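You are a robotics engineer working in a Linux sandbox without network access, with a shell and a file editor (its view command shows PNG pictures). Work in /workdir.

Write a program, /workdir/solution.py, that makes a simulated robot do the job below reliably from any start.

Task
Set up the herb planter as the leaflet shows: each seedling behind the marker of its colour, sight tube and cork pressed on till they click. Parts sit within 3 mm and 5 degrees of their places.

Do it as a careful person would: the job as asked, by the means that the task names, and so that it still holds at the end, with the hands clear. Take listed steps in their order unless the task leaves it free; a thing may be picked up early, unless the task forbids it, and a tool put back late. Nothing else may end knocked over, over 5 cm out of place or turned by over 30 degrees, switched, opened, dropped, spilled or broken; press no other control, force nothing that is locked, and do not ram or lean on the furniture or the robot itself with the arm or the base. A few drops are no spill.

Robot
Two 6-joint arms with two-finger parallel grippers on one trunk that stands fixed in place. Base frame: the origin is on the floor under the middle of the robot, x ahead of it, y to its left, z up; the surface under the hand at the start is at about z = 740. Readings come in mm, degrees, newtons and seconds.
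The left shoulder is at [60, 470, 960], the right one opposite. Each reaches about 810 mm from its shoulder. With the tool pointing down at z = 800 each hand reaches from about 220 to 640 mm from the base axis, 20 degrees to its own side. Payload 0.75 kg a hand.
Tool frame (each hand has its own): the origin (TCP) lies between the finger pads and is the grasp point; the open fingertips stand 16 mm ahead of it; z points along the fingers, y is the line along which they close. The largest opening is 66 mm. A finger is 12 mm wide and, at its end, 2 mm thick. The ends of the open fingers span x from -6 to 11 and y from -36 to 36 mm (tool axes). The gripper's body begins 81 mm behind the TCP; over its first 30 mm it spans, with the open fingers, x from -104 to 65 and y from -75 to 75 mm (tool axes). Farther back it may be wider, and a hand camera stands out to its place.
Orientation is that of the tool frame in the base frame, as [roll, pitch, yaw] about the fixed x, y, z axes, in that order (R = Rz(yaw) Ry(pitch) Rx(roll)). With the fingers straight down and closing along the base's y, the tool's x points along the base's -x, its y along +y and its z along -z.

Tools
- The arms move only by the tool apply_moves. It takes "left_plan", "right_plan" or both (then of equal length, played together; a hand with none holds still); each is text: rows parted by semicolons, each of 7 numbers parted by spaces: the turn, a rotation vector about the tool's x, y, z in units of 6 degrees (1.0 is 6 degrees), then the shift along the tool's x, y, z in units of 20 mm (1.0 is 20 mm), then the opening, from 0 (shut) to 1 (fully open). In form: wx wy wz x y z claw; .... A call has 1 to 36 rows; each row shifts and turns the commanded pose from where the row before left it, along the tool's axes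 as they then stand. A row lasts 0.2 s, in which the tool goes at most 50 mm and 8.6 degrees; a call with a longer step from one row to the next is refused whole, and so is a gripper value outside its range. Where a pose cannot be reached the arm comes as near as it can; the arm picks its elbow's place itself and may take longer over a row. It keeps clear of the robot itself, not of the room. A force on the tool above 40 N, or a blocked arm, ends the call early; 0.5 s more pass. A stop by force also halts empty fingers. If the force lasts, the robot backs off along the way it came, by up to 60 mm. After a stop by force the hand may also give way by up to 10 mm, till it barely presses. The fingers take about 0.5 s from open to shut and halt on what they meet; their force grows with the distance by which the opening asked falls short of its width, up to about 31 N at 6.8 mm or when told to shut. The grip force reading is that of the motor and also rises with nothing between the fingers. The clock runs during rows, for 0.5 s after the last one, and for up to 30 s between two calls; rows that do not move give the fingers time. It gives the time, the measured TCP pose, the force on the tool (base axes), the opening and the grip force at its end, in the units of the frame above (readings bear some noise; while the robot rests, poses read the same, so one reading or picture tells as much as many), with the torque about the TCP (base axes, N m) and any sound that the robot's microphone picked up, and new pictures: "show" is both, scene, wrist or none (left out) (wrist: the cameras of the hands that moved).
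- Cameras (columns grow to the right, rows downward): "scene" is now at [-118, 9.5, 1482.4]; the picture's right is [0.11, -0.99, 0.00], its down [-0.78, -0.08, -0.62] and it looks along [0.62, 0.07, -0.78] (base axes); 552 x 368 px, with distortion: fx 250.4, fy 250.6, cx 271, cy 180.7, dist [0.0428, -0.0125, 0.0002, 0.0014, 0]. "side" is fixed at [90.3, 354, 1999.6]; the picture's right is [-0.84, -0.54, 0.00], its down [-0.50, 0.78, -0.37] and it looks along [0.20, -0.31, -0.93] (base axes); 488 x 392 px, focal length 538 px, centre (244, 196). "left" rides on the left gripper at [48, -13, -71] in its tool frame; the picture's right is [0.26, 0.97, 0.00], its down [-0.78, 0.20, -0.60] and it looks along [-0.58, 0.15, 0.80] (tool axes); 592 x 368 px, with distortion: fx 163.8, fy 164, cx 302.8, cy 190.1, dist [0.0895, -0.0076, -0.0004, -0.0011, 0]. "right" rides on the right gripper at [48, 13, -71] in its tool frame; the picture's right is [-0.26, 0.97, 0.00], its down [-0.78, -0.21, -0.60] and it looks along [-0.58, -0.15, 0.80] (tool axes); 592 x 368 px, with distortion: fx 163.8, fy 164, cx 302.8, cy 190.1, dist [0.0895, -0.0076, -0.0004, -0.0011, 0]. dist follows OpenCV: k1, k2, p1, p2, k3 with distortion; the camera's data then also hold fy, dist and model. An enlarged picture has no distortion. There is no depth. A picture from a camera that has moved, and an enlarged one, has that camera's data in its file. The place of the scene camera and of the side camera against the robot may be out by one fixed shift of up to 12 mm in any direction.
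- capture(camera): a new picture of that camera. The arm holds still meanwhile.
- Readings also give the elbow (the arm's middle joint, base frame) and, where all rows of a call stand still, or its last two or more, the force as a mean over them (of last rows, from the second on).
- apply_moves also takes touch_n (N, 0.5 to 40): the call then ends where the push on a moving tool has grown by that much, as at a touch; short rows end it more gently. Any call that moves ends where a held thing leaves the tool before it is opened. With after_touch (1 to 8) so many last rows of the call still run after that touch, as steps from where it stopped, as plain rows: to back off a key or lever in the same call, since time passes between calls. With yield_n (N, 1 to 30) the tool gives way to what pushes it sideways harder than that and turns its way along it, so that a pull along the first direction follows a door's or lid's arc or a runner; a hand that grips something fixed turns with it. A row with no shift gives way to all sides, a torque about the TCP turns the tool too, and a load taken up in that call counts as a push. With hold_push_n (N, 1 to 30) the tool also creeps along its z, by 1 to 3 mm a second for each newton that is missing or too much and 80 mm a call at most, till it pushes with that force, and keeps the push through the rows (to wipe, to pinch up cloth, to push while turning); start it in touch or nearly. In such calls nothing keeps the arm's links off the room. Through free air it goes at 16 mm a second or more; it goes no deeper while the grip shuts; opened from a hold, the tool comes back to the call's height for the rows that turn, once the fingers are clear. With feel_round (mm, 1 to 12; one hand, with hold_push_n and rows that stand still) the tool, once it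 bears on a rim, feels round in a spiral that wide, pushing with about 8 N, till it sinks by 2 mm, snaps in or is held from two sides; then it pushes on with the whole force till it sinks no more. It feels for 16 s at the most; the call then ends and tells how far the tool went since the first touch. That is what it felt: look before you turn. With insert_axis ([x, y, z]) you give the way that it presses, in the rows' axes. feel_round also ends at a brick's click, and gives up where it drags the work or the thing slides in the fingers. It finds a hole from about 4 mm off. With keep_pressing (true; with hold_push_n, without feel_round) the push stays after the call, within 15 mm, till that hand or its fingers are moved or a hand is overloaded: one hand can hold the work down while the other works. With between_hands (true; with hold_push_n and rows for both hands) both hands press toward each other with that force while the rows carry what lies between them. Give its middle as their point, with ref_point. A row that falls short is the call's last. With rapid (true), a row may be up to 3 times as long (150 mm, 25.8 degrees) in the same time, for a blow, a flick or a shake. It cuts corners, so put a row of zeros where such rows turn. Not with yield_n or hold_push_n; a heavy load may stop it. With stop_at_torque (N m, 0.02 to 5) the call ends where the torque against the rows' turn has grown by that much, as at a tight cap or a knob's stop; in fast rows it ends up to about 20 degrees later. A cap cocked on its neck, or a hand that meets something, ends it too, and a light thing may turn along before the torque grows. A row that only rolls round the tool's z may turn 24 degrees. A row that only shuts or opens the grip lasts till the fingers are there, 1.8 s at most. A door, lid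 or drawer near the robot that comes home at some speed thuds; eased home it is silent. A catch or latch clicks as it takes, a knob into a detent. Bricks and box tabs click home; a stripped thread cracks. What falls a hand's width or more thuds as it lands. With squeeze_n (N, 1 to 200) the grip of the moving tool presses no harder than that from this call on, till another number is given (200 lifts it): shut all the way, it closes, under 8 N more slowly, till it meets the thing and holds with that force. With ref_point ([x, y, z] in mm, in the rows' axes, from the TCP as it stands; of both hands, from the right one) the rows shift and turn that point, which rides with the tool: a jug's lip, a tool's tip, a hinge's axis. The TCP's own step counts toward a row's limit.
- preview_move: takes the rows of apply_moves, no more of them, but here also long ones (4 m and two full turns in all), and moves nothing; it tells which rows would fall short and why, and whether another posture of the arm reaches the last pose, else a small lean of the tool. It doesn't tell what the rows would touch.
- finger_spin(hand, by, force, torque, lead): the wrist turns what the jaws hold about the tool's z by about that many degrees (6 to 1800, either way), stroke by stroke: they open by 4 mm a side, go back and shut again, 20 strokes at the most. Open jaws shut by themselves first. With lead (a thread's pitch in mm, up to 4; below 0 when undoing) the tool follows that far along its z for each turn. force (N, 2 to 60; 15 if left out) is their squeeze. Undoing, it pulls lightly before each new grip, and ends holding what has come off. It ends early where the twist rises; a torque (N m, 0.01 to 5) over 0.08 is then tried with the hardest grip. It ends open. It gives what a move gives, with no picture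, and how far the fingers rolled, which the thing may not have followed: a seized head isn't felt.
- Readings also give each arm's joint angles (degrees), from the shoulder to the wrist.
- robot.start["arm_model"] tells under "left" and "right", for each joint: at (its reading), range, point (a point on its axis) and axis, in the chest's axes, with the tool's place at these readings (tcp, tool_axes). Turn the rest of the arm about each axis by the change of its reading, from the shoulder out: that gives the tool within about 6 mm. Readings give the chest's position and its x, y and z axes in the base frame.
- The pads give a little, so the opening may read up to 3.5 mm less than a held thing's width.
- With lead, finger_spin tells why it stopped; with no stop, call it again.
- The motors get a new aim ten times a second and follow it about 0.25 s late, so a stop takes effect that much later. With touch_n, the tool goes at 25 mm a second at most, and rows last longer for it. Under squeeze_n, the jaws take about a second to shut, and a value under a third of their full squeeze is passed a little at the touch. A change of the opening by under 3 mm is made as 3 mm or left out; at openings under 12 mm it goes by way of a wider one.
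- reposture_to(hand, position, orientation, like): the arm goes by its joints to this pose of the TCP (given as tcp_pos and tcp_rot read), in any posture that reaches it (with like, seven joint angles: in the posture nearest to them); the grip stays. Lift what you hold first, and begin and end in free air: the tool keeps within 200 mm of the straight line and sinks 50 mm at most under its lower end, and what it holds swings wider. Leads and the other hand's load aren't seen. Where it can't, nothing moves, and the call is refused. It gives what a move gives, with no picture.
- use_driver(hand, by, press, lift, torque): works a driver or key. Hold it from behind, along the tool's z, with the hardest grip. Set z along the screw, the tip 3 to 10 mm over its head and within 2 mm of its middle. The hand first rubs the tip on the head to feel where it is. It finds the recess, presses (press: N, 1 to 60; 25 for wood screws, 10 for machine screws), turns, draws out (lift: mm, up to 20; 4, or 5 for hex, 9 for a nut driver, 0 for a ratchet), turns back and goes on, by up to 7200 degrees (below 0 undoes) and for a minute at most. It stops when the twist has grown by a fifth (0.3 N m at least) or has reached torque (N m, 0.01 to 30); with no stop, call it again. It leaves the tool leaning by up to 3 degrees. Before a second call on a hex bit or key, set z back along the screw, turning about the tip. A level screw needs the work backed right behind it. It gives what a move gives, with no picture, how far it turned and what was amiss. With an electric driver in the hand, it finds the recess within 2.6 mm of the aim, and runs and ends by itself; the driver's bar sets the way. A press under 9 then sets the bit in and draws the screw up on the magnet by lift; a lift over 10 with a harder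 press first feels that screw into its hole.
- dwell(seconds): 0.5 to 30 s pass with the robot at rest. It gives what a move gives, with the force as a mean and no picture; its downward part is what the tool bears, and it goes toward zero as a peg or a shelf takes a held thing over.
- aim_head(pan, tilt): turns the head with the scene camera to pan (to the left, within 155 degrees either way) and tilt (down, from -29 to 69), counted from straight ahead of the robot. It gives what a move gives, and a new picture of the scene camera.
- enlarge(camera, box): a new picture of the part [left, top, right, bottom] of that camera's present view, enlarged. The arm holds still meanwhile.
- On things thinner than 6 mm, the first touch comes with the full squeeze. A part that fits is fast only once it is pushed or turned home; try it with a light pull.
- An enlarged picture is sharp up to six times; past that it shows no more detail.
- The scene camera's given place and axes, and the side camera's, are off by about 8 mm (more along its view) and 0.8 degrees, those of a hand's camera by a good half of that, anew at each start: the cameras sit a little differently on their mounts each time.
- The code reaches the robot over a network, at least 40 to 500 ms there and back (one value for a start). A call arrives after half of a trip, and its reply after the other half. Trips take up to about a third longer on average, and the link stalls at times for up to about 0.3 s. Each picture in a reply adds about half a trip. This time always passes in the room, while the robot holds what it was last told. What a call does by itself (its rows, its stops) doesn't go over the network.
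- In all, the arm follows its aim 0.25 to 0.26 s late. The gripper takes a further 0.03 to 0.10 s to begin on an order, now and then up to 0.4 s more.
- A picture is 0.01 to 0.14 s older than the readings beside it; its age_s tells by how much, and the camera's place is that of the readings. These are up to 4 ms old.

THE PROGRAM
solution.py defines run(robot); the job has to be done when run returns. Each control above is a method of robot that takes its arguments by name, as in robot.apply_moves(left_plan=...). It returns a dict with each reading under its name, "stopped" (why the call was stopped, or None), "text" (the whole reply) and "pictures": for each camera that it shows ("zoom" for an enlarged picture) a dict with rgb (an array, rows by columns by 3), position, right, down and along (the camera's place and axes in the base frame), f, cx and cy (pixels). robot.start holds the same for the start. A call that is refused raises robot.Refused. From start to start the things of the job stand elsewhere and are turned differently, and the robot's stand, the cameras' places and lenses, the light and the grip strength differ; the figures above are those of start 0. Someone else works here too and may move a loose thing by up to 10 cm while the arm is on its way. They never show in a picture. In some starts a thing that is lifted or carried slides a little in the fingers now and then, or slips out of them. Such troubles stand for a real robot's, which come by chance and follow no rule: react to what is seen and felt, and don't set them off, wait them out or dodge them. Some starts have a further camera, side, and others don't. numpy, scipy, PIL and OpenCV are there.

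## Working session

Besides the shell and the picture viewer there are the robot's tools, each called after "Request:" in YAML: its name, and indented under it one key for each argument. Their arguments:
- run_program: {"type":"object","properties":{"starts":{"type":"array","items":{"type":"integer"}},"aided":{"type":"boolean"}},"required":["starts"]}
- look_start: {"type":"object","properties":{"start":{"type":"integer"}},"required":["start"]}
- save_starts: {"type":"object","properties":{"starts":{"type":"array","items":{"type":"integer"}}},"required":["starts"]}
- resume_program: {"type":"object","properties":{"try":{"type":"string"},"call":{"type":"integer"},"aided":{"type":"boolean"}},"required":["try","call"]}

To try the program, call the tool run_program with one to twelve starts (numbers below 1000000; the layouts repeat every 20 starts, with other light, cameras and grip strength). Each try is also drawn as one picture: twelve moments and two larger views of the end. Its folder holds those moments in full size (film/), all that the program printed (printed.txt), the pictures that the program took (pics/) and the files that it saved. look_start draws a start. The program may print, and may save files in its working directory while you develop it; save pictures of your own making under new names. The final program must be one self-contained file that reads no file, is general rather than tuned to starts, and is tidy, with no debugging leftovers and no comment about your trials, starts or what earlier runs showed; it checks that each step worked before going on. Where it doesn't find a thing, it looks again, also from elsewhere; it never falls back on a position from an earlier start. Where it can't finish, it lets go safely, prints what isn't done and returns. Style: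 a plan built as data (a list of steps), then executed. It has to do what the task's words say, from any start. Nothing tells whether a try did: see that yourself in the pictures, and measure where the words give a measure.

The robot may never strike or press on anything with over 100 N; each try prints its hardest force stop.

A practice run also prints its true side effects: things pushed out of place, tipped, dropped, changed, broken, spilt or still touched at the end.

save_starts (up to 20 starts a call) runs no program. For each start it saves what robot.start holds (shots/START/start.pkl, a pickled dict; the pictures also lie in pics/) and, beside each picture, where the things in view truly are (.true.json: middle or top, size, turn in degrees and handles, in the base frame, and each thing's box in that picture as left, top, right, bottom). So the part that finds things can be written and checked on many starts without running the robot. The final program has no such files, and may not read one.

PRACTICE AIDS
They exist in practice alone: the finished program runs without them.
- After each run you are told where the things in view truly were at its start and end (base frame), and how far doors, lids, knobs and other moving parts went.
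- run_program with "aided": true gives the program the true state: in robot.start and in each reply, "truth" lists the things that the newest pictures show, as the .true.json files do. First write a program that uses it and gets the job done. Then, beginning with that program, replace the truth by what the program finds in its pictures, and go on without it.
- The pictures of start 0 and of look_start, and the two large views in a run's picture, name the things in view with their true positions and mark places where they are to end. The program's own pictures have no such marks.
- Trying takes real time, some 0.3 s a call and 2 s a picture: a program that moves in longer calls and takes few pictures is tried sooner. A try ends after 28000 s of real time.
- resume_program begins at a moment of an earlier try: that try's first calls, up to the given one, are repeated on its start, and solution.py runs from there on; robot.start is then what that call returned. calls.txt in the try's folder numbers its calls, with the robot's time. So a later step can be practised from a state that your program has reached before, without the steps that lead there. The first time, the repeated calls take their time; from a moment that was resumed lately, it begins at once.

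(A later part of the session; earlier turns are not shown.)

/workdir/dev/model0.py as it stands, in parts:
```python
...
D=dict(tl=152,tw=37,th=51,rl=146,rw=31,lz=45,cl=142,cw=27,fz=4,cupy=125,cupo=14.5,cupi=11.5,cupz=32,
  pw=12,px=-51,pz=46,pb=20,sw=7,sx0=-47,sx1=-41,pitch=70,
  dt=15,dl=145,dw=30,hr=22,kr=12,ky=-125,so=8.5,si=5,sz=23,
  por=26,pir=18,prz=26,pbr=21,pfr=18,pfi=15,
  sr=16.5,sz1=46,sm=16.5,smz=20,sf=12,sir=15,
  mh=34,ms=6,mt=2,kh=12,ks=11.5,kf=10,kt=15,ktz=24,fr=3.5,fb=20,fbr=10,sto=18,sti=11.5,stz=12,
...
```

```bash
cd /workdir; ls; ls src dev runs; wc -l src/*.py dev/*.py; cat src/10_base.py src/20_shapes.py
```

```text
dev
pics
runs
shots
solution.py
src
start0
dev:
D.pkl
exp_head.py
finger.pkl
lib.py
model0.py
poses.pkl
t1.py
t2.py
t3.py
t4.py
t5.py
t6.py
t7.py
t8.py
util.py

runs:
001_start0
003_start0
004_start0
005_start0
005_start14
005_start6
006_start0
006_start14
006_start6

src:
10_base.py
20_shapes.py
30_vision.py
40_chain.py
   79 src/10_base.py
  143 src/20_shapes.py
  300 src/30_vision.py
   47 src/40_chain.py
   48 dev/exp_head.py
   19 dev/lib.py
   47 dev/model0.py
   13 dev/t1.py
   10 dev/t2.py
   15 dev/t3.py
   16 dev/t4.py
   77 dev/t5.py
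   20 dev/t6.py
   21 dev/t7.py
   42 dev/t8.py
   15 dev/util.py
  912 total
"""Sets up the herb planter: float, deck, sight tube, cork, pots, seedlings and markers.

The head camera maps the kit by fitting models of the parts to the edges in its pictures. Each
hand is then steered by its own camera, which sees the held part and its place at once.
Lengths are in mm, angles in degrees unless a name says otherwise, poses are 4 x 4 matrices.
"""
import cv2
import numpy as np
from scipy.spatial import ConvexHull
from scipy.spatial.transform import Rotation

UP = np.array([0.0, 0.0, 1.0])


class Trouble(Exception):
    """A step did not go as planned."""


# ---------------------------------------------------------------------------------- poses

def turn(vector):
    """The rotation matrix of a rotation vector."""
    return cv2.Rodrigues(np.radians(np.asarray(vector, float)))[0]


def turn_of(matrix):
    """The rotation vector of a rotation matrix."""
    return np.degrees(Rotation.from_matrix(matrix).as_rotvec())


def pose(place=(0, 0, 0), axes=None):
    out = np.eye(4)
    out[:3, 3] = place
    if axes is not None:
        out[:3, :3] = axes
    return out


def upright(place, yaw=0.0):
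    return pose(place, turn([0, 0, yaw]))


def inverse(frame):
    return pose(-frame[:3, :3].T @ frame[:3, 3], frame[:3, :3].T)


def carry(frame, points):
    return np.asarray(points, float) @ frame[:3, :3].T + frame[:3, 3]


def nudged(frame, step):
    """The frame shifted by step[:3] and turned about its own origin by step[3:], in outer axes."""
    return pose(frame[:3, 3] + step[:3], turn(step[3:]) @ frame[:3, :3])


def step_between(start, end):
    return np.r_[end[:3, 3] - start[:3, 3], turn_of(end[:3, :3] @ start[:3, :3].T)]


def raised(frame, height):
    return pose(frame[:3, 3] + height * UP, frame[:3, :3])


def yaw_of(frame):
    return np.degrees(np.arctan2(frame[1, 0] - frame[0, 1], frame[0, 0] + frame[1, 1]))


def lean_of(frame):
    return np.degrees(np.arccos(np.clip(frame[2, 2], -1, 1)))


def norm(vector):
    return float(np.linalg.norm(vector))


def unit(vectors):
    return vectors / np.maximum(np.linalg.norm(vectors, axis=-1, keepdims=True), 1e-9)


# ---------------------------------------------------------------------------------- shapes

COLOURS = {
    'board': (205, 180, 155), 'blue': (52, 78, 128), 'bamboo': (196, 128, 64),
    'clay': (200, 86, 58), 'walnut': (135, 84, 50), 'cork': (205, 148, 92),
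    'red': (225, 48, 40), 'white': (225, 200, 185), 'glass': (150, 150, 148),
    'purple': (100, 44, 105), 'yellow': (200, 148, 30), 'orange': (205, 80, 26),
    'soil': (84, 60, 48), 'table': (205, 160, 122), 'unknown': (128, 128, 128),
}
STUFF = {name: index for index, name in enumerate(COLOURS)}


def tones(rgb):
    """Logarithmic colour, in which light and colour cast are mere offsets."""
    return np.log(np.asarray(rgb, np.float32) + 12.0)


def tint(tone):
    return tone - tone.mean(axis=-1, keepdims=True)


TONES = tones(list(COLOURS.values()))
GLOSS = np.array([name in ('blue', 'purple', 'yellow', 'orange', 'red') for name in COLOURS])


class Shape:
    """The surfaces of a thing, to trace rays and gaps, and the edges that pictures show of it."""

    def __init__(self):
        self.bands, self.blocks, self.limbs, self.curves = [], [], [], []
        self.corners = np.zeros((0, 3))

    def lathe(self, stuff, profile, rings=(), limbs=(), at=(0, 0)):
        """A turned surface; rings and limbs number the profile's points and spans that show."""
        for index, ((r0, z0), (r1, z1)) in enumerate(zip(profile, profile[1:])):
            self.bands.append((*at, r0, z0, r1, z1, STUFF[stuff]))
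            if index in limbs:
                self.limbs.append((*at, r0, z0, r1, z1))
        for index in rings:
            self.ring(*profile[index], at)
        radius, heights = max(r for r, _ in profile), [z for _, z in profile]
        self._extend([at[0] - radius, at[1] - radius, min(heights)],
                     [at[0] + radius, at[1] + radius, max(heights)])
        return self

    def hull(self, stuff, points, holes=()):
        """A convex solid, with upright holes (x, y, radius) through it."""
        planes = np.unique(np.round(ConvexHull(points).equations, 6), axis=0)
        self.blocks.append((planes, STUFF[stuff], holes))
        self._extend(*points)
        return self

    def box(self, stuff, xs, ys, zs, holes=()):
        return self.hull(stuff, [(x, y, z) for x in xs for y in ys for z in zs], holes)

    def ring(self, radius, height, at=(0, 0)):
        angle = np.linspace(0, 2 * np.pi, max(24, int(radius * 8)), endpoint=False)
        cos, sin = np.cos(angle), np.sin(angle)
        self.curves.append((np.c_[at[0] + radius * cos, at[1] + radius * sin, 0 * cos + height],
                            np.c_[-sin, cos, 0 * cos]))
        return self

    def line(self, start, end, trim=0.7):
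        self.curves.append(self._line(start, end, trim))
        return self

    def frame(self, xs, ys, height, trim=0.7):
        """The four edges of a level rectangle."""
        for x in xs:
            self.line((x, ys[0], height), (x, ys[1], height), trim)
        for y in ys:
            self.line((xs[0], y, height), (xs[1], y, height), trim)
        return self

    @staticmethod
    def _line(start, end, trim):
        start, end = np.array(start, float), np.array(end, float)
        length, way = norm(end - start), unit(end - start)
        run = np.linspace(trim, length - trim, max(3, int(length / 0.8)))
        return start + run[:, None] * way, np.tile(way, (len(run), 1))

    def _extend(self, *points):
        self.corners = np.vstack([self.corners, points])
        self.low, self.high = self.corners.min(axis=0), self.corners.max(axis=0)

    def edges(self, eye):
        """Points and tangents of each edge, with the outlines of round faces as seen from eye."""
        curves = list(self.curves)
        for x, y, r0, z0, r1, z1 in self.limbs:
            reach = max(np.hypot(eye[0] - x, eye[1] - y), 1e-6)
            cos = (r0 + (r1 - r0) * (eye[2] - z0) / (z1 - z0)) / reach
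            for sign in (1, -1) if abs(cos) < 0.97 else ():
                angle = np.arctan2(eye[1] - y, eye[0] - x) + sign * np.arccos(cos)
                curves.append(self._line(*[(x + r * np.cos(angle), y + r * np.sin(angle), z)
                                           for r, z in ((r0, z0), (r1, z1))], 0.7))
        return curves

    def trace(self, eye, rays):
        """For each unit ray from eye: the distance to the first surface, its stuff and normal."""
        depth, stuff = np.full(len(rays), np.inf), np.full(len(rays), -1)
        normal = np.zeros((len(rays), 3))
        rays = np.where(np.abs(rays) < 1e-9, 1e-9, rays)
        ends = np.stack([(self.low - 0.1 - eye) / rays, (self.high + 0.1 - eye) / rays])
        near = np.flatnonzero(ends.max(axis=0).min(axis=1) > ends.min(axis=0).max(axis=1).clip(0))
        if not len(near):
            return depth, stuff, normal
        rays = rays[near]

        def hit(t, valid, kind, facing):
            valid = valid & (t > 0) & (t < depth[near])
            depth[near[valid]], stuff[near[valid]] = t[valid], kind
            normal[near[valid]] = np.broadcast_to(facing, rays.shape)[valid]

        for x, y, r0, z0, r1, z1, kind in self.bands:
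            flat = eye[:2] - (x, y)
            if z0 == z1:
                t = (z0 - eye[2]) / rays[:, 2]
                radius = np.linalg.norm(flat + t[:, None] * rays[:, :2], axis=1)
                hit(t, (radius - r0) * (radius - r1) <= 0, kind, UP)
                continue
            slope = (r1 - r0) / (z1 - z0)
            r_eye, r_ray = r0 + slope * (eye[2] - z0), slope * rays[:, 2]
            a = (rays[:, :2] ** 2).sum(axis=1) - r_ray ** 2 + 1e-12
            b = rays[:, :2] @ flat - r_eye * r_ray
            square = b * b - a * (flat @ flat - r_eye ** 2)
            for sign in (1, -1):
                t = (sign * np.sqrt(square.clip(0)) - b) / a
                z = eye[2] + t * rays[:, 2]
                out = np.c_[unit(flat + t[:, None] * rays[:, :2]), 0 * t - slope]
                hit(t, (square > 0) & ((z - z0) * (z - z1) <= 0), kind, unit(out))
        for planes, kind, holes in self.blocks:
            slant = rays @ planes[:, :3].T + 1e-12
            t = -(planes[:, :3] @ eye + planes[:, 3]) / slant
            entries = np.where(slant < 0, t, -np.inf)
            entry = entries.max(axis=1)
            valid = entry < np.where(slant > 0, t, np.inf).min(axis=1)
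            for x, y, radius in holes:
                valid &= np.linalg.norm(eye[:2] + entry[:, None] * rays[:, :2] - (x, y),
                                        axis=1) > radius
            hit(entry, valid, kind, planes[entries.argmax(axis=1), :3])
        return depth, stuff, normal
```

```bash
cd /workdir; cat src/30_vision.py src/40_chain.py
```

```text
# ---------------------------------------------------------------------------------- vision

class View:
    """One picture with its lens. mount is the camera's pose in the frame that bears it."""

    def __init__(self, picture, mount=None):
        self.rgb = np.asarray(picture['rgb'])[:, :, :3].astype(np.float32)
        self.size = np.array(self.rgb.shape[1::-1])
        self.focal = np.array([picture['f'], picture.get('fy') or picture['f']], float)
        self.centre = np.array([picture['cx'], picture['cy']], float) - 0.5
        self.dist = np.zeros(5) if picture.get('dist') is None else np.array(picture['dist'], float)
        left, _, right = np.linalg.svd(np.c_[picture['right'], picture['down'], picture['along']])
        self.given = pose(picture['position'], left @ right)
        self.mount = np.eye(4) if mount is None else mount

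    def project(self, points):
        points = carry(inverse(self.mount), points)
        depth = np.maximum(points[..., 2], 1e-3)
        x, y = points[..., 0] / depth, points[..., 1] / depth
        k1, k2, p1, p2, k3 = self.dist
        rr = np.minimum(x * x + y * y, 5.0)
        gain = 1 + rr * (k1 + rr * (k2 + rr * k3))
        bent = np.stack([x * gain + 2 * p1 * x * y + p2 * (rr + 2 * x * x),
                         y * gain + p1 * (rr + 2 * y * y) + 2 * p2 * x * y], axis=-1)
        return bent * self.focal + self.centre

    def slopes(self, points):
        """How the pixels of points move with the points: an array of 2 x 3 matrices."""
        pixels = self.project(points)
        return np.stack([(self.project(points + 0.01 * way) - pixels) / 0.01
                         for way in np.eye(3)], axis=-1)

    def shows(self, points, margin=4.0):
        pixels = self.project(points)
        return ((pixels > margin) & (pixels < self.size - 1 - margin)).all(axis=-1) \
            & (unit(points - self.mount[:3, 3]) @ self.mount[:3, 2] > 0.4)

    def sample(self, pixels, image=None):
        pixels = pixels.astype(np.float32)
        return cv2.remap(self.rgb if image is None else image, pixels[..., 0], pixels[..., 1],
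                         cv2.INTER_LINEAR, borderMode=cv2.BORDER_REPLICATE)


class Body:
    """A shape in a fit. Its pose is in the world, or in the bearer's frame if it rides along.

    slack holds how far the pose may be off (3 shifts, 3 turns); a body without it is fixed.
    A body that is not used only hides others.
    """

    def __init__(self, shape, frame, slack=None, rides=False, used=True):
        self.shape, self.pose, self.start = shape, frame, frame
        self.slack = None if slack is None else np.array(slack, float)
        self.rides, self.used = rides, used
        self.seen, self.support, self.spread = 0, 0.0, np.full(6, np.inf)

    def before(self, bearer):
        return self.pose if self.rides else inverse(bearer) @ self.pose


def trace(bodies, bearer, eye, rays):
    """The distance, stuff and normal of what each ray meets first, in the bearer's frame."""
    depth, stuff = np.full(len(rays), np.inf), np.full(len(rays), STUFF['table'])
    normal = np.zeros((len(rays), 3))
    for body in bodies:
        frame = body.before(bearer)
        t, kind, facing = body.shape.trace(carry(inverse(frame), eye), rays @ frame[:3, :3])
        first = t < depth
        depth[first], stuff[first] = t[first], kind[first]
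        normal[first] = facing[first] @ frame[:3, :3].T
    return depth, stuff, normal * -np.sign((normal * rays).sum(axis=1, keepdims=True))


class Probes:
    """The visible edge points of the bodies in one view, and the colour steps found across them."""

    SPACING = 3.0
    CHOICES = 4

    def __init__(self, view, bearer, bodies):
        self.view, eye = view, view.mount[:3, 3]
        rows = [np.zeros((0, 11))]
        for index, body in enumerate(bodies):
            frame = body.before(bearer)
            curves = body.shape.edges(carry(inverse(frame), eye)) if body.used else []
            if not curves:
                continue
            local, tangent = (np.vstack(part) for part in zip(*curves))
            number = np.repeat(np.arange(len(curves)), [len(curve[0]) for curve in curves])
            points = carry(frame, local)
            steps = np.linalg.norm(np.diff(view.project(points), axis=0, prepend=0), axis=1)
            run = np.cumsum(steps.clip(0, self.SPACING)) // self.SPACING
            keep = view.shows(points) & (np.diff(run, prepend=-1) > 0)
            rows.append(np.c_[local, points, tangent @ frame[:3, :3].T,
                              0 * number + index, number][keep])
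        rows = np.vstack(rows)
        points, tangent = rows[:, 3:6], rows[:, 6:9]
        length = np.linalg.norm(points - eye, axis=1)
        across = unit(np.cross(points - eye, tangent))
        slopes = view.slopes(points)
        normal = unit(np.einsum('nij,nj->ni', slopes, tangent))[:, ::-1] * (1, -1)
        gain = np.einsum('ni,nij,nj->n', normal, slopes, across)
        normal *= np.sign(gain)[:, None]
        pixel_wide = across / np.maximum(np.abs(gain), 1e-3)[:, None]
        offsets = (0, -1.3, 1.3, -4, 4)
        rays = unit(np.vstack([points - eye + k * pixel_wide for k in offsets]))
        depth, stuff, facing = (part.reshape(len(offsets), len(rows), *part.shape[1:])
                                for part in trace(bodies, bearer, eye, rays))
        front = depth < length - 1.5
        keep = ~front[0] | (~(front[1] & front[2]) & (np.abs(depth[0] - length) < 6))
        keep &= (stuff != STUFF['unknown']).all(axis=0)
        keep &= (stuff[1] != stuff[2]) | ((facing[1] * facing[2]).sum(axis=1) < 0.8) \
            | (np.abs(np.minimum(depth[1], 1e4) - np.minimum(depth[2], 1e4)) > 12)
        self.local, self.curve = rows[keep, :3], rows[keep, 10].astype(int)
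        self.body, self.sides = rows[keep, 9].astype(int), stuff[1:3, keep]
        self.normal, self.pixel = normal[keep], view.project(points[keep])
        self.found, self.merit = np.zeros((2, len(self.pixel), self.CHOICES))

    def search(self, reach):
        """Finds the colour steps within reach pixels, and rates them by the colours expected."""
        if not len(self.pixel):
            return
        run = np.arange(-reach - 3.5, reach + 3.6, 0.5)
        line = self.pixel[:, None] + run[:, None] * self.normal[:, None]
        along = self.normal[:, None, ::-1] * (1, -1)
        rgb = sum(self.view.sample(line + k * along) for k in (-1.2, 0, 1.2)) / 3
        rgb = cv2.GaussianBlur(rgb, (7, 1), 1.0)
        tone = tones(rgb)
        before, after = tint(tone[:, 1:-9]), tint(tone[:, 9:-1])
        wanted = tint(TONES[self.sides])[:, :, None]
        got = np.stack([before, after])
        glossy = GLOSS[self.sides][:, :, None, None]
        sheen = tint(TONES[STUFF['board']]) - wanted
        share = (((got - wanted) * sheen).sum(axis=-1, keepdims=True)
                 / ((sheen ** 2).sum(axis=-1, keepdims=True) + 1e-3)).clip(-0.5, 0.75)
        wanted = wanted + glossy * share * sheen
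        change = wanted[1] - wanted[0]
        error = np.linalg.norm(after - before - change, axis=-1)
        merit = np.exp(-0.5 * (error / (0.13 + 0.4 * np.linalg.norm(change, axis=-1))) ** 2
                       - 0.5 * ((got - wanted) ** 2).sum(axis=(0, 3)) / 0.4 ** 2)
        strength = np.linalg.norm(tone[:, 6:-4] - tone[:, 4:-6], axis=-1)
        merit *= strength ** 2 / (strength ** 2 + 0.09 ** 2)
        rise = np.linalg.norm(rgb[:, 6:-4] - rgb[:, 4:-6], axis=-1)
        low, peak, high = rise[:, :-2], rise[:, 1:-1], rise[:, 2:]
        merit = merit[:, 1:-1] * ((peak >= low) & (peak > high))
        place = run[6:-6] + 0.25 * (high - low) / np.maximum(2 * peak - low - high, 1e-6)
        best = np.argsort(-merit, axis=1)[:, :self.CHOICES]
        self.merit = np.take_along_axis(merit, best, axis=1)
        self.found = np.where(self.merit > 0, np.take_along_axis(place, best, axis=1), 0.0)

    def match(self, moved, blur, some=slice(None)):
        """Each probe's way to its likeliest step and its trust, were the model moved so far."""
        miss = self.found[some] - moved[..., None]
        weight = self.merit[some] * np.exp(-0.5 * (miss / blur) ** 2)
        total = weight.sum(axis=-1)
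        return (weight * miss).sum(axis=-1) / (total + 1e-9), total / (total + 0.15)

    def slopes(self, bearer, bodies, loose):
        """How the probes move across their edges with each unknown, and how far they have moved."""
        rows = np.zeros((len(self.pixel), 6 + 6 * len(loose)))
        outer, points = np.zeros((2, len(self.pixel), 3))
        for index in np.unique(self.body):
            mine = self.body == index
            outer[mine] = carry(bodies[index].pose, self.local[mine])
            points[mine] = carry(bodies[index].before(bearer), self.local[mine])
        moved = ((self.view.project(points) - self.pixel) * self.normal).sum(axis=1)
        pulls = np.einsum('ni,nij->nj', self.normal, self.view.slopes(points))
        for index in np.unique(self.body):
            body, mine = bodies[index], self.body == index
            pull = pulls[mine] if body.rides else pulls[mine] @ bearer[:3, :3].T

            def about(frame):
                return np.c_[pull, np.radians(np.cross(outer[mine] - frame[:3, 3], pull))]

            if not body.rides:
                rows[mine, :6] = -about(bearer)
            if body.slack is not None:
                column = 6 + 6 * loose.index(body)
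                rows[mine, column:column + 6] = about(body.pose)
        return rows, moved

    def best_guess(self, rows, moved, slack, reach):
        """The step of six unknowns, among random ones within their slack, that most edges favour."""
        some = np.flatnonzero(rows.any(axis=1))
        some = some[::len(some) // 300 + 1]
        random, best = np.random.default_rng(0), np.zeros(6)
        for width in (1.2, 0.5, 0.25) if len(some) else ():
            steps = best + np.vstack([np.zeros(6), random.normal(size=(700, 6))]) * slack * width
            blur = max(1.2, reach * width / 7)
            trust = self.match(moved[some] + steps @ rows[some].T, blur, some)[1]
            cost = ((steps / np.maximum(slack, 1e-3)) ** 2).sum(axis=1)
            best = steps[np.argmax(trust.mean(axis=1) - 0.002 * cost)]
        return best


def fit(views, bearer, slack, bodies, reaches):
    """Fits the pose of the cameras' bearer, and of the loose bodies, to the views.

    reaches are the search ranges of the rounds, in pixels of the first view. Returns the pose
    and its standard deviations; each body gets its pose, spread and share of edges found.
    """
    start = bearer
    loose = [body for body in bodies if body.slack is not None]
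    slacks = np.array([slack] + [body.slack for body in loose], float)
    prior = 1 / np.maximum(slacks.ravel(), 1e-3) ** 2
    scales = [min(view.focal[0] / views[0].focal[0], 3.0) for view in views]
    for reach in reaches:
        probes = [Probes(view, bearer, bodies) for view in (views if reach < 7 else views[:1])]
        for probe, scale in zip(probes, scales):
            probe.search(np.ceil(reach * scale))
        for index in range(len(slacks)) if reach == reaches[0] and reach >= 7 else ():
            if slacks[index].max() > 1:
                rows, moved = probes[0].slopes(bearer, bodies, loose)
                step = probes[0].best_guess(rows[:, 6 * index:6 * index + 6], moved,
                                            slacks[index], reach)
                if index:
                    loose[index - 1].pose = nudged(loose[index - 1].pose, step)
                else:
                    bearer = nudged(bearer, step)
        for blur in np.geomspace(min(reach / 2.5, 3.0), max(reach / 12, 0.7), 4):
            matrix = np.diag(prior)
            vector = prior * np.concatenate([step_between(bearer, start)] + [
                step_between(body.pose, body.start) for body in loose])
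            tally = np.zeros((len(bodies), 2))
            for probe, scale in zip(probes, scales):
                rows, moved = probe.slopes(bearer, bodies, loose)
                miss, trust = probe.match(moved, blur * np.sqrt(scale))
                weight = trust / (3 * blur * scale)
                matrix += rows.T @ (rows * weight[:, None])
                vector += rows.T @ (miss * weight)
                np.add.at(tally, probe.body, np.c_[np.ones(len(trust)), trust > 0.45])
            step = np.linalg.solve(matrix, vector).reshape(-1, 6)
            bearer = nudged(bearer, step[0])
            for body, change in zip(loose, step[1:]):
                body.pose = nudged(body.pose, change)
    spread = np.sqrt(np.diag(np.linalg.inv(matrix))).reshape(-1, 6)
    for body, (seen, found) in zip(bodies, tally):
        body.seen, body.support = int(seen), found / max(seen, 1)
    for body, row in zip(loose, spread[1:]):
        body.spread = row
    return bearer, spread[0]


# The straight edges of a finger's outline, with y counted from its tip's inner face.
FINGER_EDGES = [((-4.0, 0.4, 12.7), (-23.9, 5.9, -43.4), 24),
                ((7.3, 3.8, 13.8), (12.6, 14.2, -11.0), 14),
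                ((-0.9, 0.1, 16.0), (5.0, 0.1, 16.0), 5)]


def finger_points(points, gap):
    """Points of one finger, as they lie on each of the two at this opening."""
    return [(np.asarray(points, float) + (0, gap / 2, 0)) * (1, sign, 1) for sign in (1, -1)]


def find_mount(view, gap):
    """The hand camera's pose in the tool frame, from the dark outline of the open fingers."""
    line = np.vstack([np.linspace(a, b, count) for a, b, count in FINGER_EDGES])
    ahead = np.vstack([np.tile(np.subtract(b, a), (count, 1)) for a, b, count in FINGER_EDGES])
    points, further, inner = (np.vstack(finger_points(part, gap)) for part in
                              (line, line + 0.01 * ahead, 0 * line + (6, 3, -5)))

    def outline(step):
        view.mount = nudged(given, step)
        pixels = view.project(points)
        normal = unit(view.project(further) - pixels)[:, ::-1] * (1, -1)
        return pixels, normal * np.sign(((pixels - view.project(inner)) * normal).sum(1))[:, None]

    given, bright = view.mount, cv2.GaussianBlur(view.rgb.max(axis=2), (0, 0), 0.8)
    normal = outline(np.zeros(6))[1]
    shifts = np.mgrid[-16:16.1:1.0, -12:12.1:1.0, -18:18.1:1.5].reshape(3, -1).T
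    pixels = view.project(points - shifts[:, None])
    outside, inside = (tones(view.sample(pixels + k * normal, bright)) for k in (3, -3))
    step = np.r_[shifts[(outside - inside).clip(-0.3, 0.7).mean(axis=1).argmax()], 0, 0, 0]
    prior = 1 / np.array([7, 7, 7, 0.35, 0.35, 0.35]) ** 2
    for reach in (8, 5, 3, 3, 3):
        pixels, normal = outline(step)
        run = np.arange(-reach, reach + 0.01, 0.25)
        level = view.sample(pixels[:, None] + run[:, None] * normal[:, None], bright)
        rise = (level[:, 4:] - level[:, :-4]) * np.exp(-0.5 * (run[2:-2] / reach) ** 2)
        miss = run[2:-2][rise.argmax(axis=1)]
        weight = (rise.max(axis=1) / 15).clip(0, 1) / (1 + (miss * 5 / reach) ** 2)
        rows = np.array([((outline(step + 0.01 * way)[0] - pixels) * normal).sum(axis=1) / 0.01
                         for way in np.eye(6)]).T
        step = step + np.linalg.solve(rows.T @ (rows * weight[:, None]) + np.diag(prior),
                                      rows.T @ (miss * weight) - prior * step)
    return nudged(given, step), weight.mean()


def finger_masks(gap):
    """Rough solids round the fingers, which hide what lies behind them."""
    blade = [(x, y, 16.5) for x in (-3.3, 7.4) for y in (-0.2, 3.2)] \
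        + [(x, y, -50) for x in (-27, 22) for y in (6.0, 31)]
    bulge = [(x, y, z) for x, z in ((8, -34), (33, -48), (33, -60), (-28, -80), (15, -80))
             for y in (5.5, 31)]
    shape = Shape()
    for points in finger_points(blade, gap) + finger_points(bulge, gap):
        shape.hull('unknown', points)
    return Body(shape, np.eye(4), rides=True, used=False)


# ---------------------------------------------------------------------------------- kinematics

JOINTS = [0, 1, 3, 4, 5, 6]


class Chain:
    """The six joints of one arm, from the model that the robot gives at its start."""

    def __init__(self, start, side):
        model = start['arm_model'][side]
        chest = pose(start['chest position'], np.array(start['chest axes'], float).T)
        self.at = np.array(model['at'], float)[JOINTS]
        self.limits = np.array(model['range'], float)[JOINTS]
        self.points = carry(chest, np.array(model['point'])[JOINTS])
        self.axes = unit(np.array(model['axis'], float)[JOINTS] @ chest[:3, :3].T)
        left, _, right = np.linalg.svd(np.array(model['tool_axes'], float).T)
        self.tool = chest @ pose(model['tcp'], left @ right)
        self.shoulder = self.points[1]

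    def links(self, angles):
        """The tool's pose, and a point on each joint's axis and that axis."""
        frame, points, axes = np.eye(4), [], []
        for point, axis, angle in zip(self.points, self.axes, angles - self.at):
            points.append(carry(frame, point))
            axes.append(frame[:3, :3] @ axis)
            spin = turn(axis * angle)
            frame = frame @ pose(point - spin @ point, spin)
        return frame @ self.tool, np.array(points), np.array(axes)

    def slopes(self, angles):
        """The tool's pose, and its shift and turn for a degree of each joint."""
        tool, points, axes = self.links(angles)
        return tool, np.c_[np.radians(np.cross(axes, tool[:3, 3] - points)), axes].T

    def solve(self, goal, angles):
        """The joint angles near the given ones that come closest to goal, and the miss in mm."""
        scale = np.array([1, 1, 1, 3, 3, 3.0])
        for _ in range(40):
            tool, slopes = self.slopes(angles)
            miss, slopes = step_between(tool, goal) * scale, slopes * scale[:, None]
            if norm(miss) < 0.01:
                break
            step = np.linalg.solve(slopes.T @ slopes + 0.01 * np.eye(6), slopes.T @ miss)
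            angles = np.clip(angles + step * min(1, 20 / np.abs(step).max()), *self.limits.T)
        return angles, norm(miss)
```

```bash
cd /workdir; cat dev/model0.py dev/lib.py dev/util.py dev/exp_head.py; python -c "
import pickle; D=pickle.load(open('dev/D.pkl','rb')); print({k:round(float(v),2) for k,v in D.items()})"
```

```text
from lib import *
D=dict(tl=152,tw=37,th=51,rl=146,rw=31,lz=45,cl=142,cw=27,fz=4,cupy=125,cupo=14.5,cupi=11.5,cupz=32,
  pw=12,px=-51,pz=46,pb=20,sw=7,sx0=-47,sx1=-41,pitch=70,
  dt=15,dl=145,dw=30,hr=22,kr=12,ky=-125,so=8.5,si=5,sz=23,
  por=26,pir=18,prz=26,pbr=21,pfr=18,pfi=15,
  sr=16.5,sz1=46,sm=16.5,smz=20,sf=12,sir=15,
  mh=34,ms=6,mt=2,kh=12,ks=11.5,kf=10,kt=15,ktz=24,fr=3.5,fb=20,fbr=10,sto=18,sti=11.5,stz=12,
  hx0=-60,hx1=120,hy0=-223,hy1=-187,tr=13,tz=43,bl=235,bw=170)
def build(D):
    globals().update(D)
    S={}
    s=Shape()
    for sg in (1,-1):
        s.box('blue',(sg*rw,sg*tw),(-tl+2,tl-2),(0,th)).box('blue',(-tw+2,tw-2),(sg*rl,sg*tl),(0,th))
        s.box('blue',(sg*cw,sg*rw),(-rl,rl),(0,lz)).box('blue',(-rw,rw),(sg*cl,sg*rl),(0,lz))
    s.box('blue',(-rw,rw),(-rl,rl),(0,fz))
    s.frame((-tw,tw),(-tl,tl),th,8).frame((-rw,rw),(-rl,rl),th).frame((-cw,cw),(-cl,cl),lz).frame((-tw,tw),(-tl,tl),0,8)
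    s.lathe('blue',[(cupo,fz),(cupo,cupz),(cupi,cupz),(cupi,fz)],(1,2),at=(0,cupy))
    for y in (pitch,0,-pitch):
        s.box('blue',(px,sx0),(y-pw,y+pw),(pb,pz)).box('blue',(sx1,-tw),(y-pw,y+pw),(pb,pz))
        for sg in (1,-1):
            s.box('blue',(sx0,sx1),(y+sg*sw,y+sg*pw),(pb,pz)); s.line((px,y+sg*pw,pz),(-tw,y+sg*pw,pz))
        s.frame((sx0,sx1),(y-sw,y+sw),pz).line((px,y-pw,pz),(px,y+pw,pz)).line((px,y-pw,pb),(px,y+pw,pb))
    S['trough']=s
    holes=[(0,y,hr) for y in (pitch,0,-pitch)]+[(0,ky,kr)]
    s=Shape().box('bamboo',(-dw,dw),(-dl,dl),(0,dt),holes).frame((-dw,dw),(-dl,dl),dt,4).frame((-dw,dw),(-dl,dl),0,4)
    for x,y,r in holes: s.lathe('bamboo',[(r,0),(r,dt)],(0,1),at=(x,y))
    s.lathe('bamboo',[(so,dt),(so,sz),(si,sz),(si,0)],(1,2),at=(0,cupy))
    S['deck']=s
    S['pot']=Shape().lathe('clay',[(0,0),(pfr,0),(pbr,prz),(por,prz),(por,38),(pir,38),(pfi,3),(0,3)],(1,3,4,5),(1,3))
    for n,c in (('basil','purple'),('chives','yellow'),('parsley','orange')):
        S[n]=Shape().lathe(c,[(0,0),(sf,0),(sm,smz),(sr,sz1),(sir,sz1)],(1,3,4),(1,2)).lathe('soil',[(sir,sz1),(sir,sz1-1),(0,sz1-1)]).lathe('unknown',[(6,sz1),(16,sz1+15),(16,dict(basil=77,chives=90,parsley=70)[n]),(0,dict(basil=77,chives=90,parsley=70)[n])])
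        s=Shape().box(c,(-mt,mt),(-18,18),(mh,54)).box(c,(-mt,mt),(-ms,ms),(0,mh))
        for x in (-mt,mt):
            s.line((x,-18,54),(x,18,54))
            for sg in (1,-1): s.line((x,sg*18,mh),(x,sg*18,54)).line((x,sg*18,mh),(x,sg*ms,mh)).line((x,sg*ms,0),(x,sg*ms,mh))
        S[n+'m']=s
    S['cork']=Shape().lathe('cork',[(0,0),(kf,0),(ks,kh),(16,kh),(16,ktz),(kt,26),(0,26)],(1,3,5),(1,3))
    S['float']=Shape().lathe('white',[(0,0),(fbr,0),(fbr,fb),(0,fb)],(2,),(1,)).lathe('red',[(fr,fb),(fr,63),(2.5,65.3),(0,66)],(0,),(0,))
    S['stand']=Shape().lathe('walnut',[(sto,0),(sto,stz),(sti,stz),(sti,0)],(0,1,2))
    S['tube']=Shape().lathe('glass',[(tr,0),(tr,tz),(11,45),(0,45)],(0,1),(0,))
    S['board']=Shape().box('board',(-bw,bw),(-bl,bl),(-12,0)).frame((-bw,bw),(-bl,bl),0,12)
    S['holder']=Shape().box('walnut',(hx0,hx1),(hy0,hy1),(0,16)).frame((hx0,hx1),(hy0,hy1),16,4).frame((hx0,hx1),(hy0,hy1),0,4)
    return S
LAY=[('trough',510,-5),('deck',394,-5),('pot',305,190),('pot',305,107),('pot',305,24),('basil',305,-123),('chives',305,-193),('parsley',305,-53),
 ('basilm',530,-210),('parsleym',460,-210),('chivesm',390,-210),('cork',465,197),('float',390,195),('stand',390,195),('tube',535,195),('board',430,-5),('holder',430,-5)]
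def bodies(S,dx=0,dy=0): return [Body(S[n],pose((x+dx,y+dy,752))) for n,x,y in LAY]
import glob, json, pickle, sys, os
import numpy as np
from PIL import Image
sys.path.insert(0,'/workdir/dev')
from util import mont
np.set_printoptions(precision=2, suppress=True, linewidth=200)
for f in sorted(glob.glob('/workdir/src/[1-8]*.py')):
    exec(compile(open(f).read(),f,'exec'),globals())
def loadpic(f):
    c=json.load(open(f[:-4]+'.json')); c['rgb']=np.array(Image.open(f).convert('RGB')); return c
def draw(view,camera,bodies,s=2,reach=3):
    im=cv2.resize(view.rgb.astype(np.uint8),None,fx=s,fy=s,interpolation=cv2.INTER_CUBIC)
    p=Probes(view,camera,bodies); p.search(reach)
    miss,trust=p.match(np.zeros(len(p.pixel)),1.0)
    for u,t in zip(p.pixel,trust):
        x,y=(u+0.5)*s-0.5
        cv2.circle(im,(int(round(x*16)),int(round(y*16))),14,(0,255,0) if t>0.45 else (255,0,255),-1,cv2.LINE_AA,4)
    return im
def tcp(o,side): return pose(o[side+'_tcp_pos'],Rotation.from_euler('xyz',o[side+'_tcp_rot'],degrees=True).as_matrix())
from PIL import Image, ImageDraw
import numpy as np, json, glob, pickle
def mont(fs,out,cols=2,s=1.0,crop=None,label=False):
    ims=[]
    for f in fs:
        im = Image.open(f).convert('RGB') if isinstance(f,str) else Image.fromarray(f)
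        if crop: im=im.crop(crop)
        im=im.resize((int(im.width*s),int(im.height*s)),Image.LANCZOS)
        if label and isinstance(f,str):
            d=ImageDraw.Draw(im); d.rectangle([0,0,170,12],fill='black'); d.text((2,0),'/'.join(f.split('/')[-3:]).replace('pics/',''),fill='yellow')
        ims.append(im)
    w=max(i.width for i in ims);h=max(i.height for i in ims)
    M=Image.new('RGB',(w*cols,h*((len(ims)+cols-1)//cols)))
    for k,im in enumerate(ims): M.paste(im,(w*(k%cols),h*(k//cols)))
    M.save(out)
import os, sys, pickle, time
import numpy as np
from scipy.spatial.transform import Rotation as Rot
np.set_printoptions(precision=1, suppress=True, linewidth=200)
LOG=[]
def strip(r):
    o={k:v for k,v in r.items() if k not in('pictures',)}
    o['pictures']={c:{k:v for k,v in p.items() if k!='rgb'} for c,p in (r.get('pictures') or {}).items()}
    return o
def down(yaw=0,pitch=0,roll=0):
    return Rot.from_euler('xyz',[roll,pitch,yaw],degrees=True).as_matrix()@np.diag([-1.,1,-1])
class Arm:
    def __init__(s,robot,side):
        s.robot=robot;s.side=side;s.read(robot.start);s.cp=s.p.copy();s.cR=s.R.copy();s.claw=1.0
    def read(s,r):
        s.r=r
        s.p=np.array(r[s.side+'_tcp_pos']);s.R=Rot.from_euler('xyz',r[s.side+'_tcp_rot'],degrees=True).as_matrix()
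    def rows(s,p,R,step=30.,turn=7.,hold=0):
        d=np.array(p)-s.cp; w=Rot.from_matrix(s.cR.T@R).as_rotvec()
        n=max(1,int(np.ceil(np.linalg.norm(d)/step)),int(np.ceil(np.degrees(np.linalg.norm(w))/turn)))
        out=[];Rk=s.cR
        for k in range(n):
            out.append([*(np.degrees(w)/n/6),*(Rk.T@d/n/20),s.claw]); Rk=Rk@Rot.from_rotvec(w/n).as_matrix()
        out+= [[0]*6+[s.claw]]*hold
        return out
    def go(s,p,R=None,step=30.,hold=1,show=None,quiet=False,**kw):
        R=s.cR if R is None else R
        rows=s.rows(p,R,step,hold=hold)
        txt=';'.join(' '.join('%.5f'%v for v in r) for r in rows)
        if show: kw['show']=show
        r=s.robot.apply_moves(**{s.side+'_plan':txt},**kw)
        s.cp=np.array(p,float);s.cR=R;s.read(r)
        o=strip(r);o['cmd']=(s.side,s.cp.copy(),s.cR.copy());LOG.append(o)
        if not quiet: print(s.side,'cmd',s.cp,'err',s.p-s.cp,'rot',np.degrees(Rot.from_matrix(s.R@s.cR.T).as_rotvec()),'F',r[s.side+'_contact_force'],'q',r[s.side+'_joint angles'],r['stopped'],'t',r['t'])
        return r
def save():
    pickle.dump(LOG,open('log.pkl','wb'))
def proj(c,P):
    d=np.array(P,float)-c['position']
    x,y=d@c['right']/(d@c['along']),d@c['down']/(d@c['along'])
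    if c.get('dist') is not None:
        k1,k2,p1,p2,k3=c['dist'];r2=x*x+y*y;g=1+k1*r2+k2*r2*r2
        x,y=x*g+2*p1*x*y+p2*(r2+2*x*x),y*g+p1*(r2+2*y*y)+2*p2*x*y
    return np.array([c['cx']+c['f']*x,c['cy']+c.get('fy',c['f'])*y])
def zoom(robot,name,c,P,z):
    u=proj(c,P);h,w=c['rgb'].shape[:2]
    b=[u[0]-w/z/2,u[1]-h/z/2,u[0]+w/z/2,u[1]+h/z/2]
    r=robot.enlarge(camera=name,box=[int(round(v)) for v in b]);LOG.append(strip(r));return r
{'tl': 152.0, 'tw': 36.8, 'th': 50.88, 'rl': 145.91, 'rw': 30.64, 'lz': 43.69, 'cl': 141.09, 'cw': 26.52, 'fz': 4.0, 'cupy': 124.71, 'cupo': 13.49, 'cupi': 12.25, 'cupz': 30.73, 'pw': 11.76, 'px': -50.73, 'pz': 45.77, 'pb': 22.6, 'sw': 6.72, 'sx0': -47.02, 'sx1': -42.02, 'pitch': 70.11, 'dt': 15.23, 'dl': 145.0, 'dw': 30.0, 'hr': 21.59, 'kr': 11.75, 'ky': -123.26, 'so': 8.41, 'si': 6.12, 'sz': 20.82, 'por': 26.0, 'pir': 17.15, 'prz': 26.89, 'pbr': 21.48, 'pfr': 17.84, 'pfi': 15.0, 'sr': 16.6, 'sz1': 50.31, 'sm': 16.5, 'smz': 20.0, 'sf': 13.76, 'sir': 15.18, 'mh': 31.68, 'ms': 5.96, 'mt': 1.98, 'kh': 13.16, 'ks': 15.81, 'kf': 9.69, 'kt': 14.97, 'ktz': 24.0, 'fr': 3.73, 'fb': 16.93, 'fbr': 10.07, 'sto': 17.78, 'sti': 11.3, 'stz': 12.35, 'hx0': -59.77, 'hx1': 120.04, 'hy0': -223.11, 'hy1': -187.45, 'tr': 12.58, 'tz': 44.0, 'bl': 235.0, 'bw': 170.0}
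```

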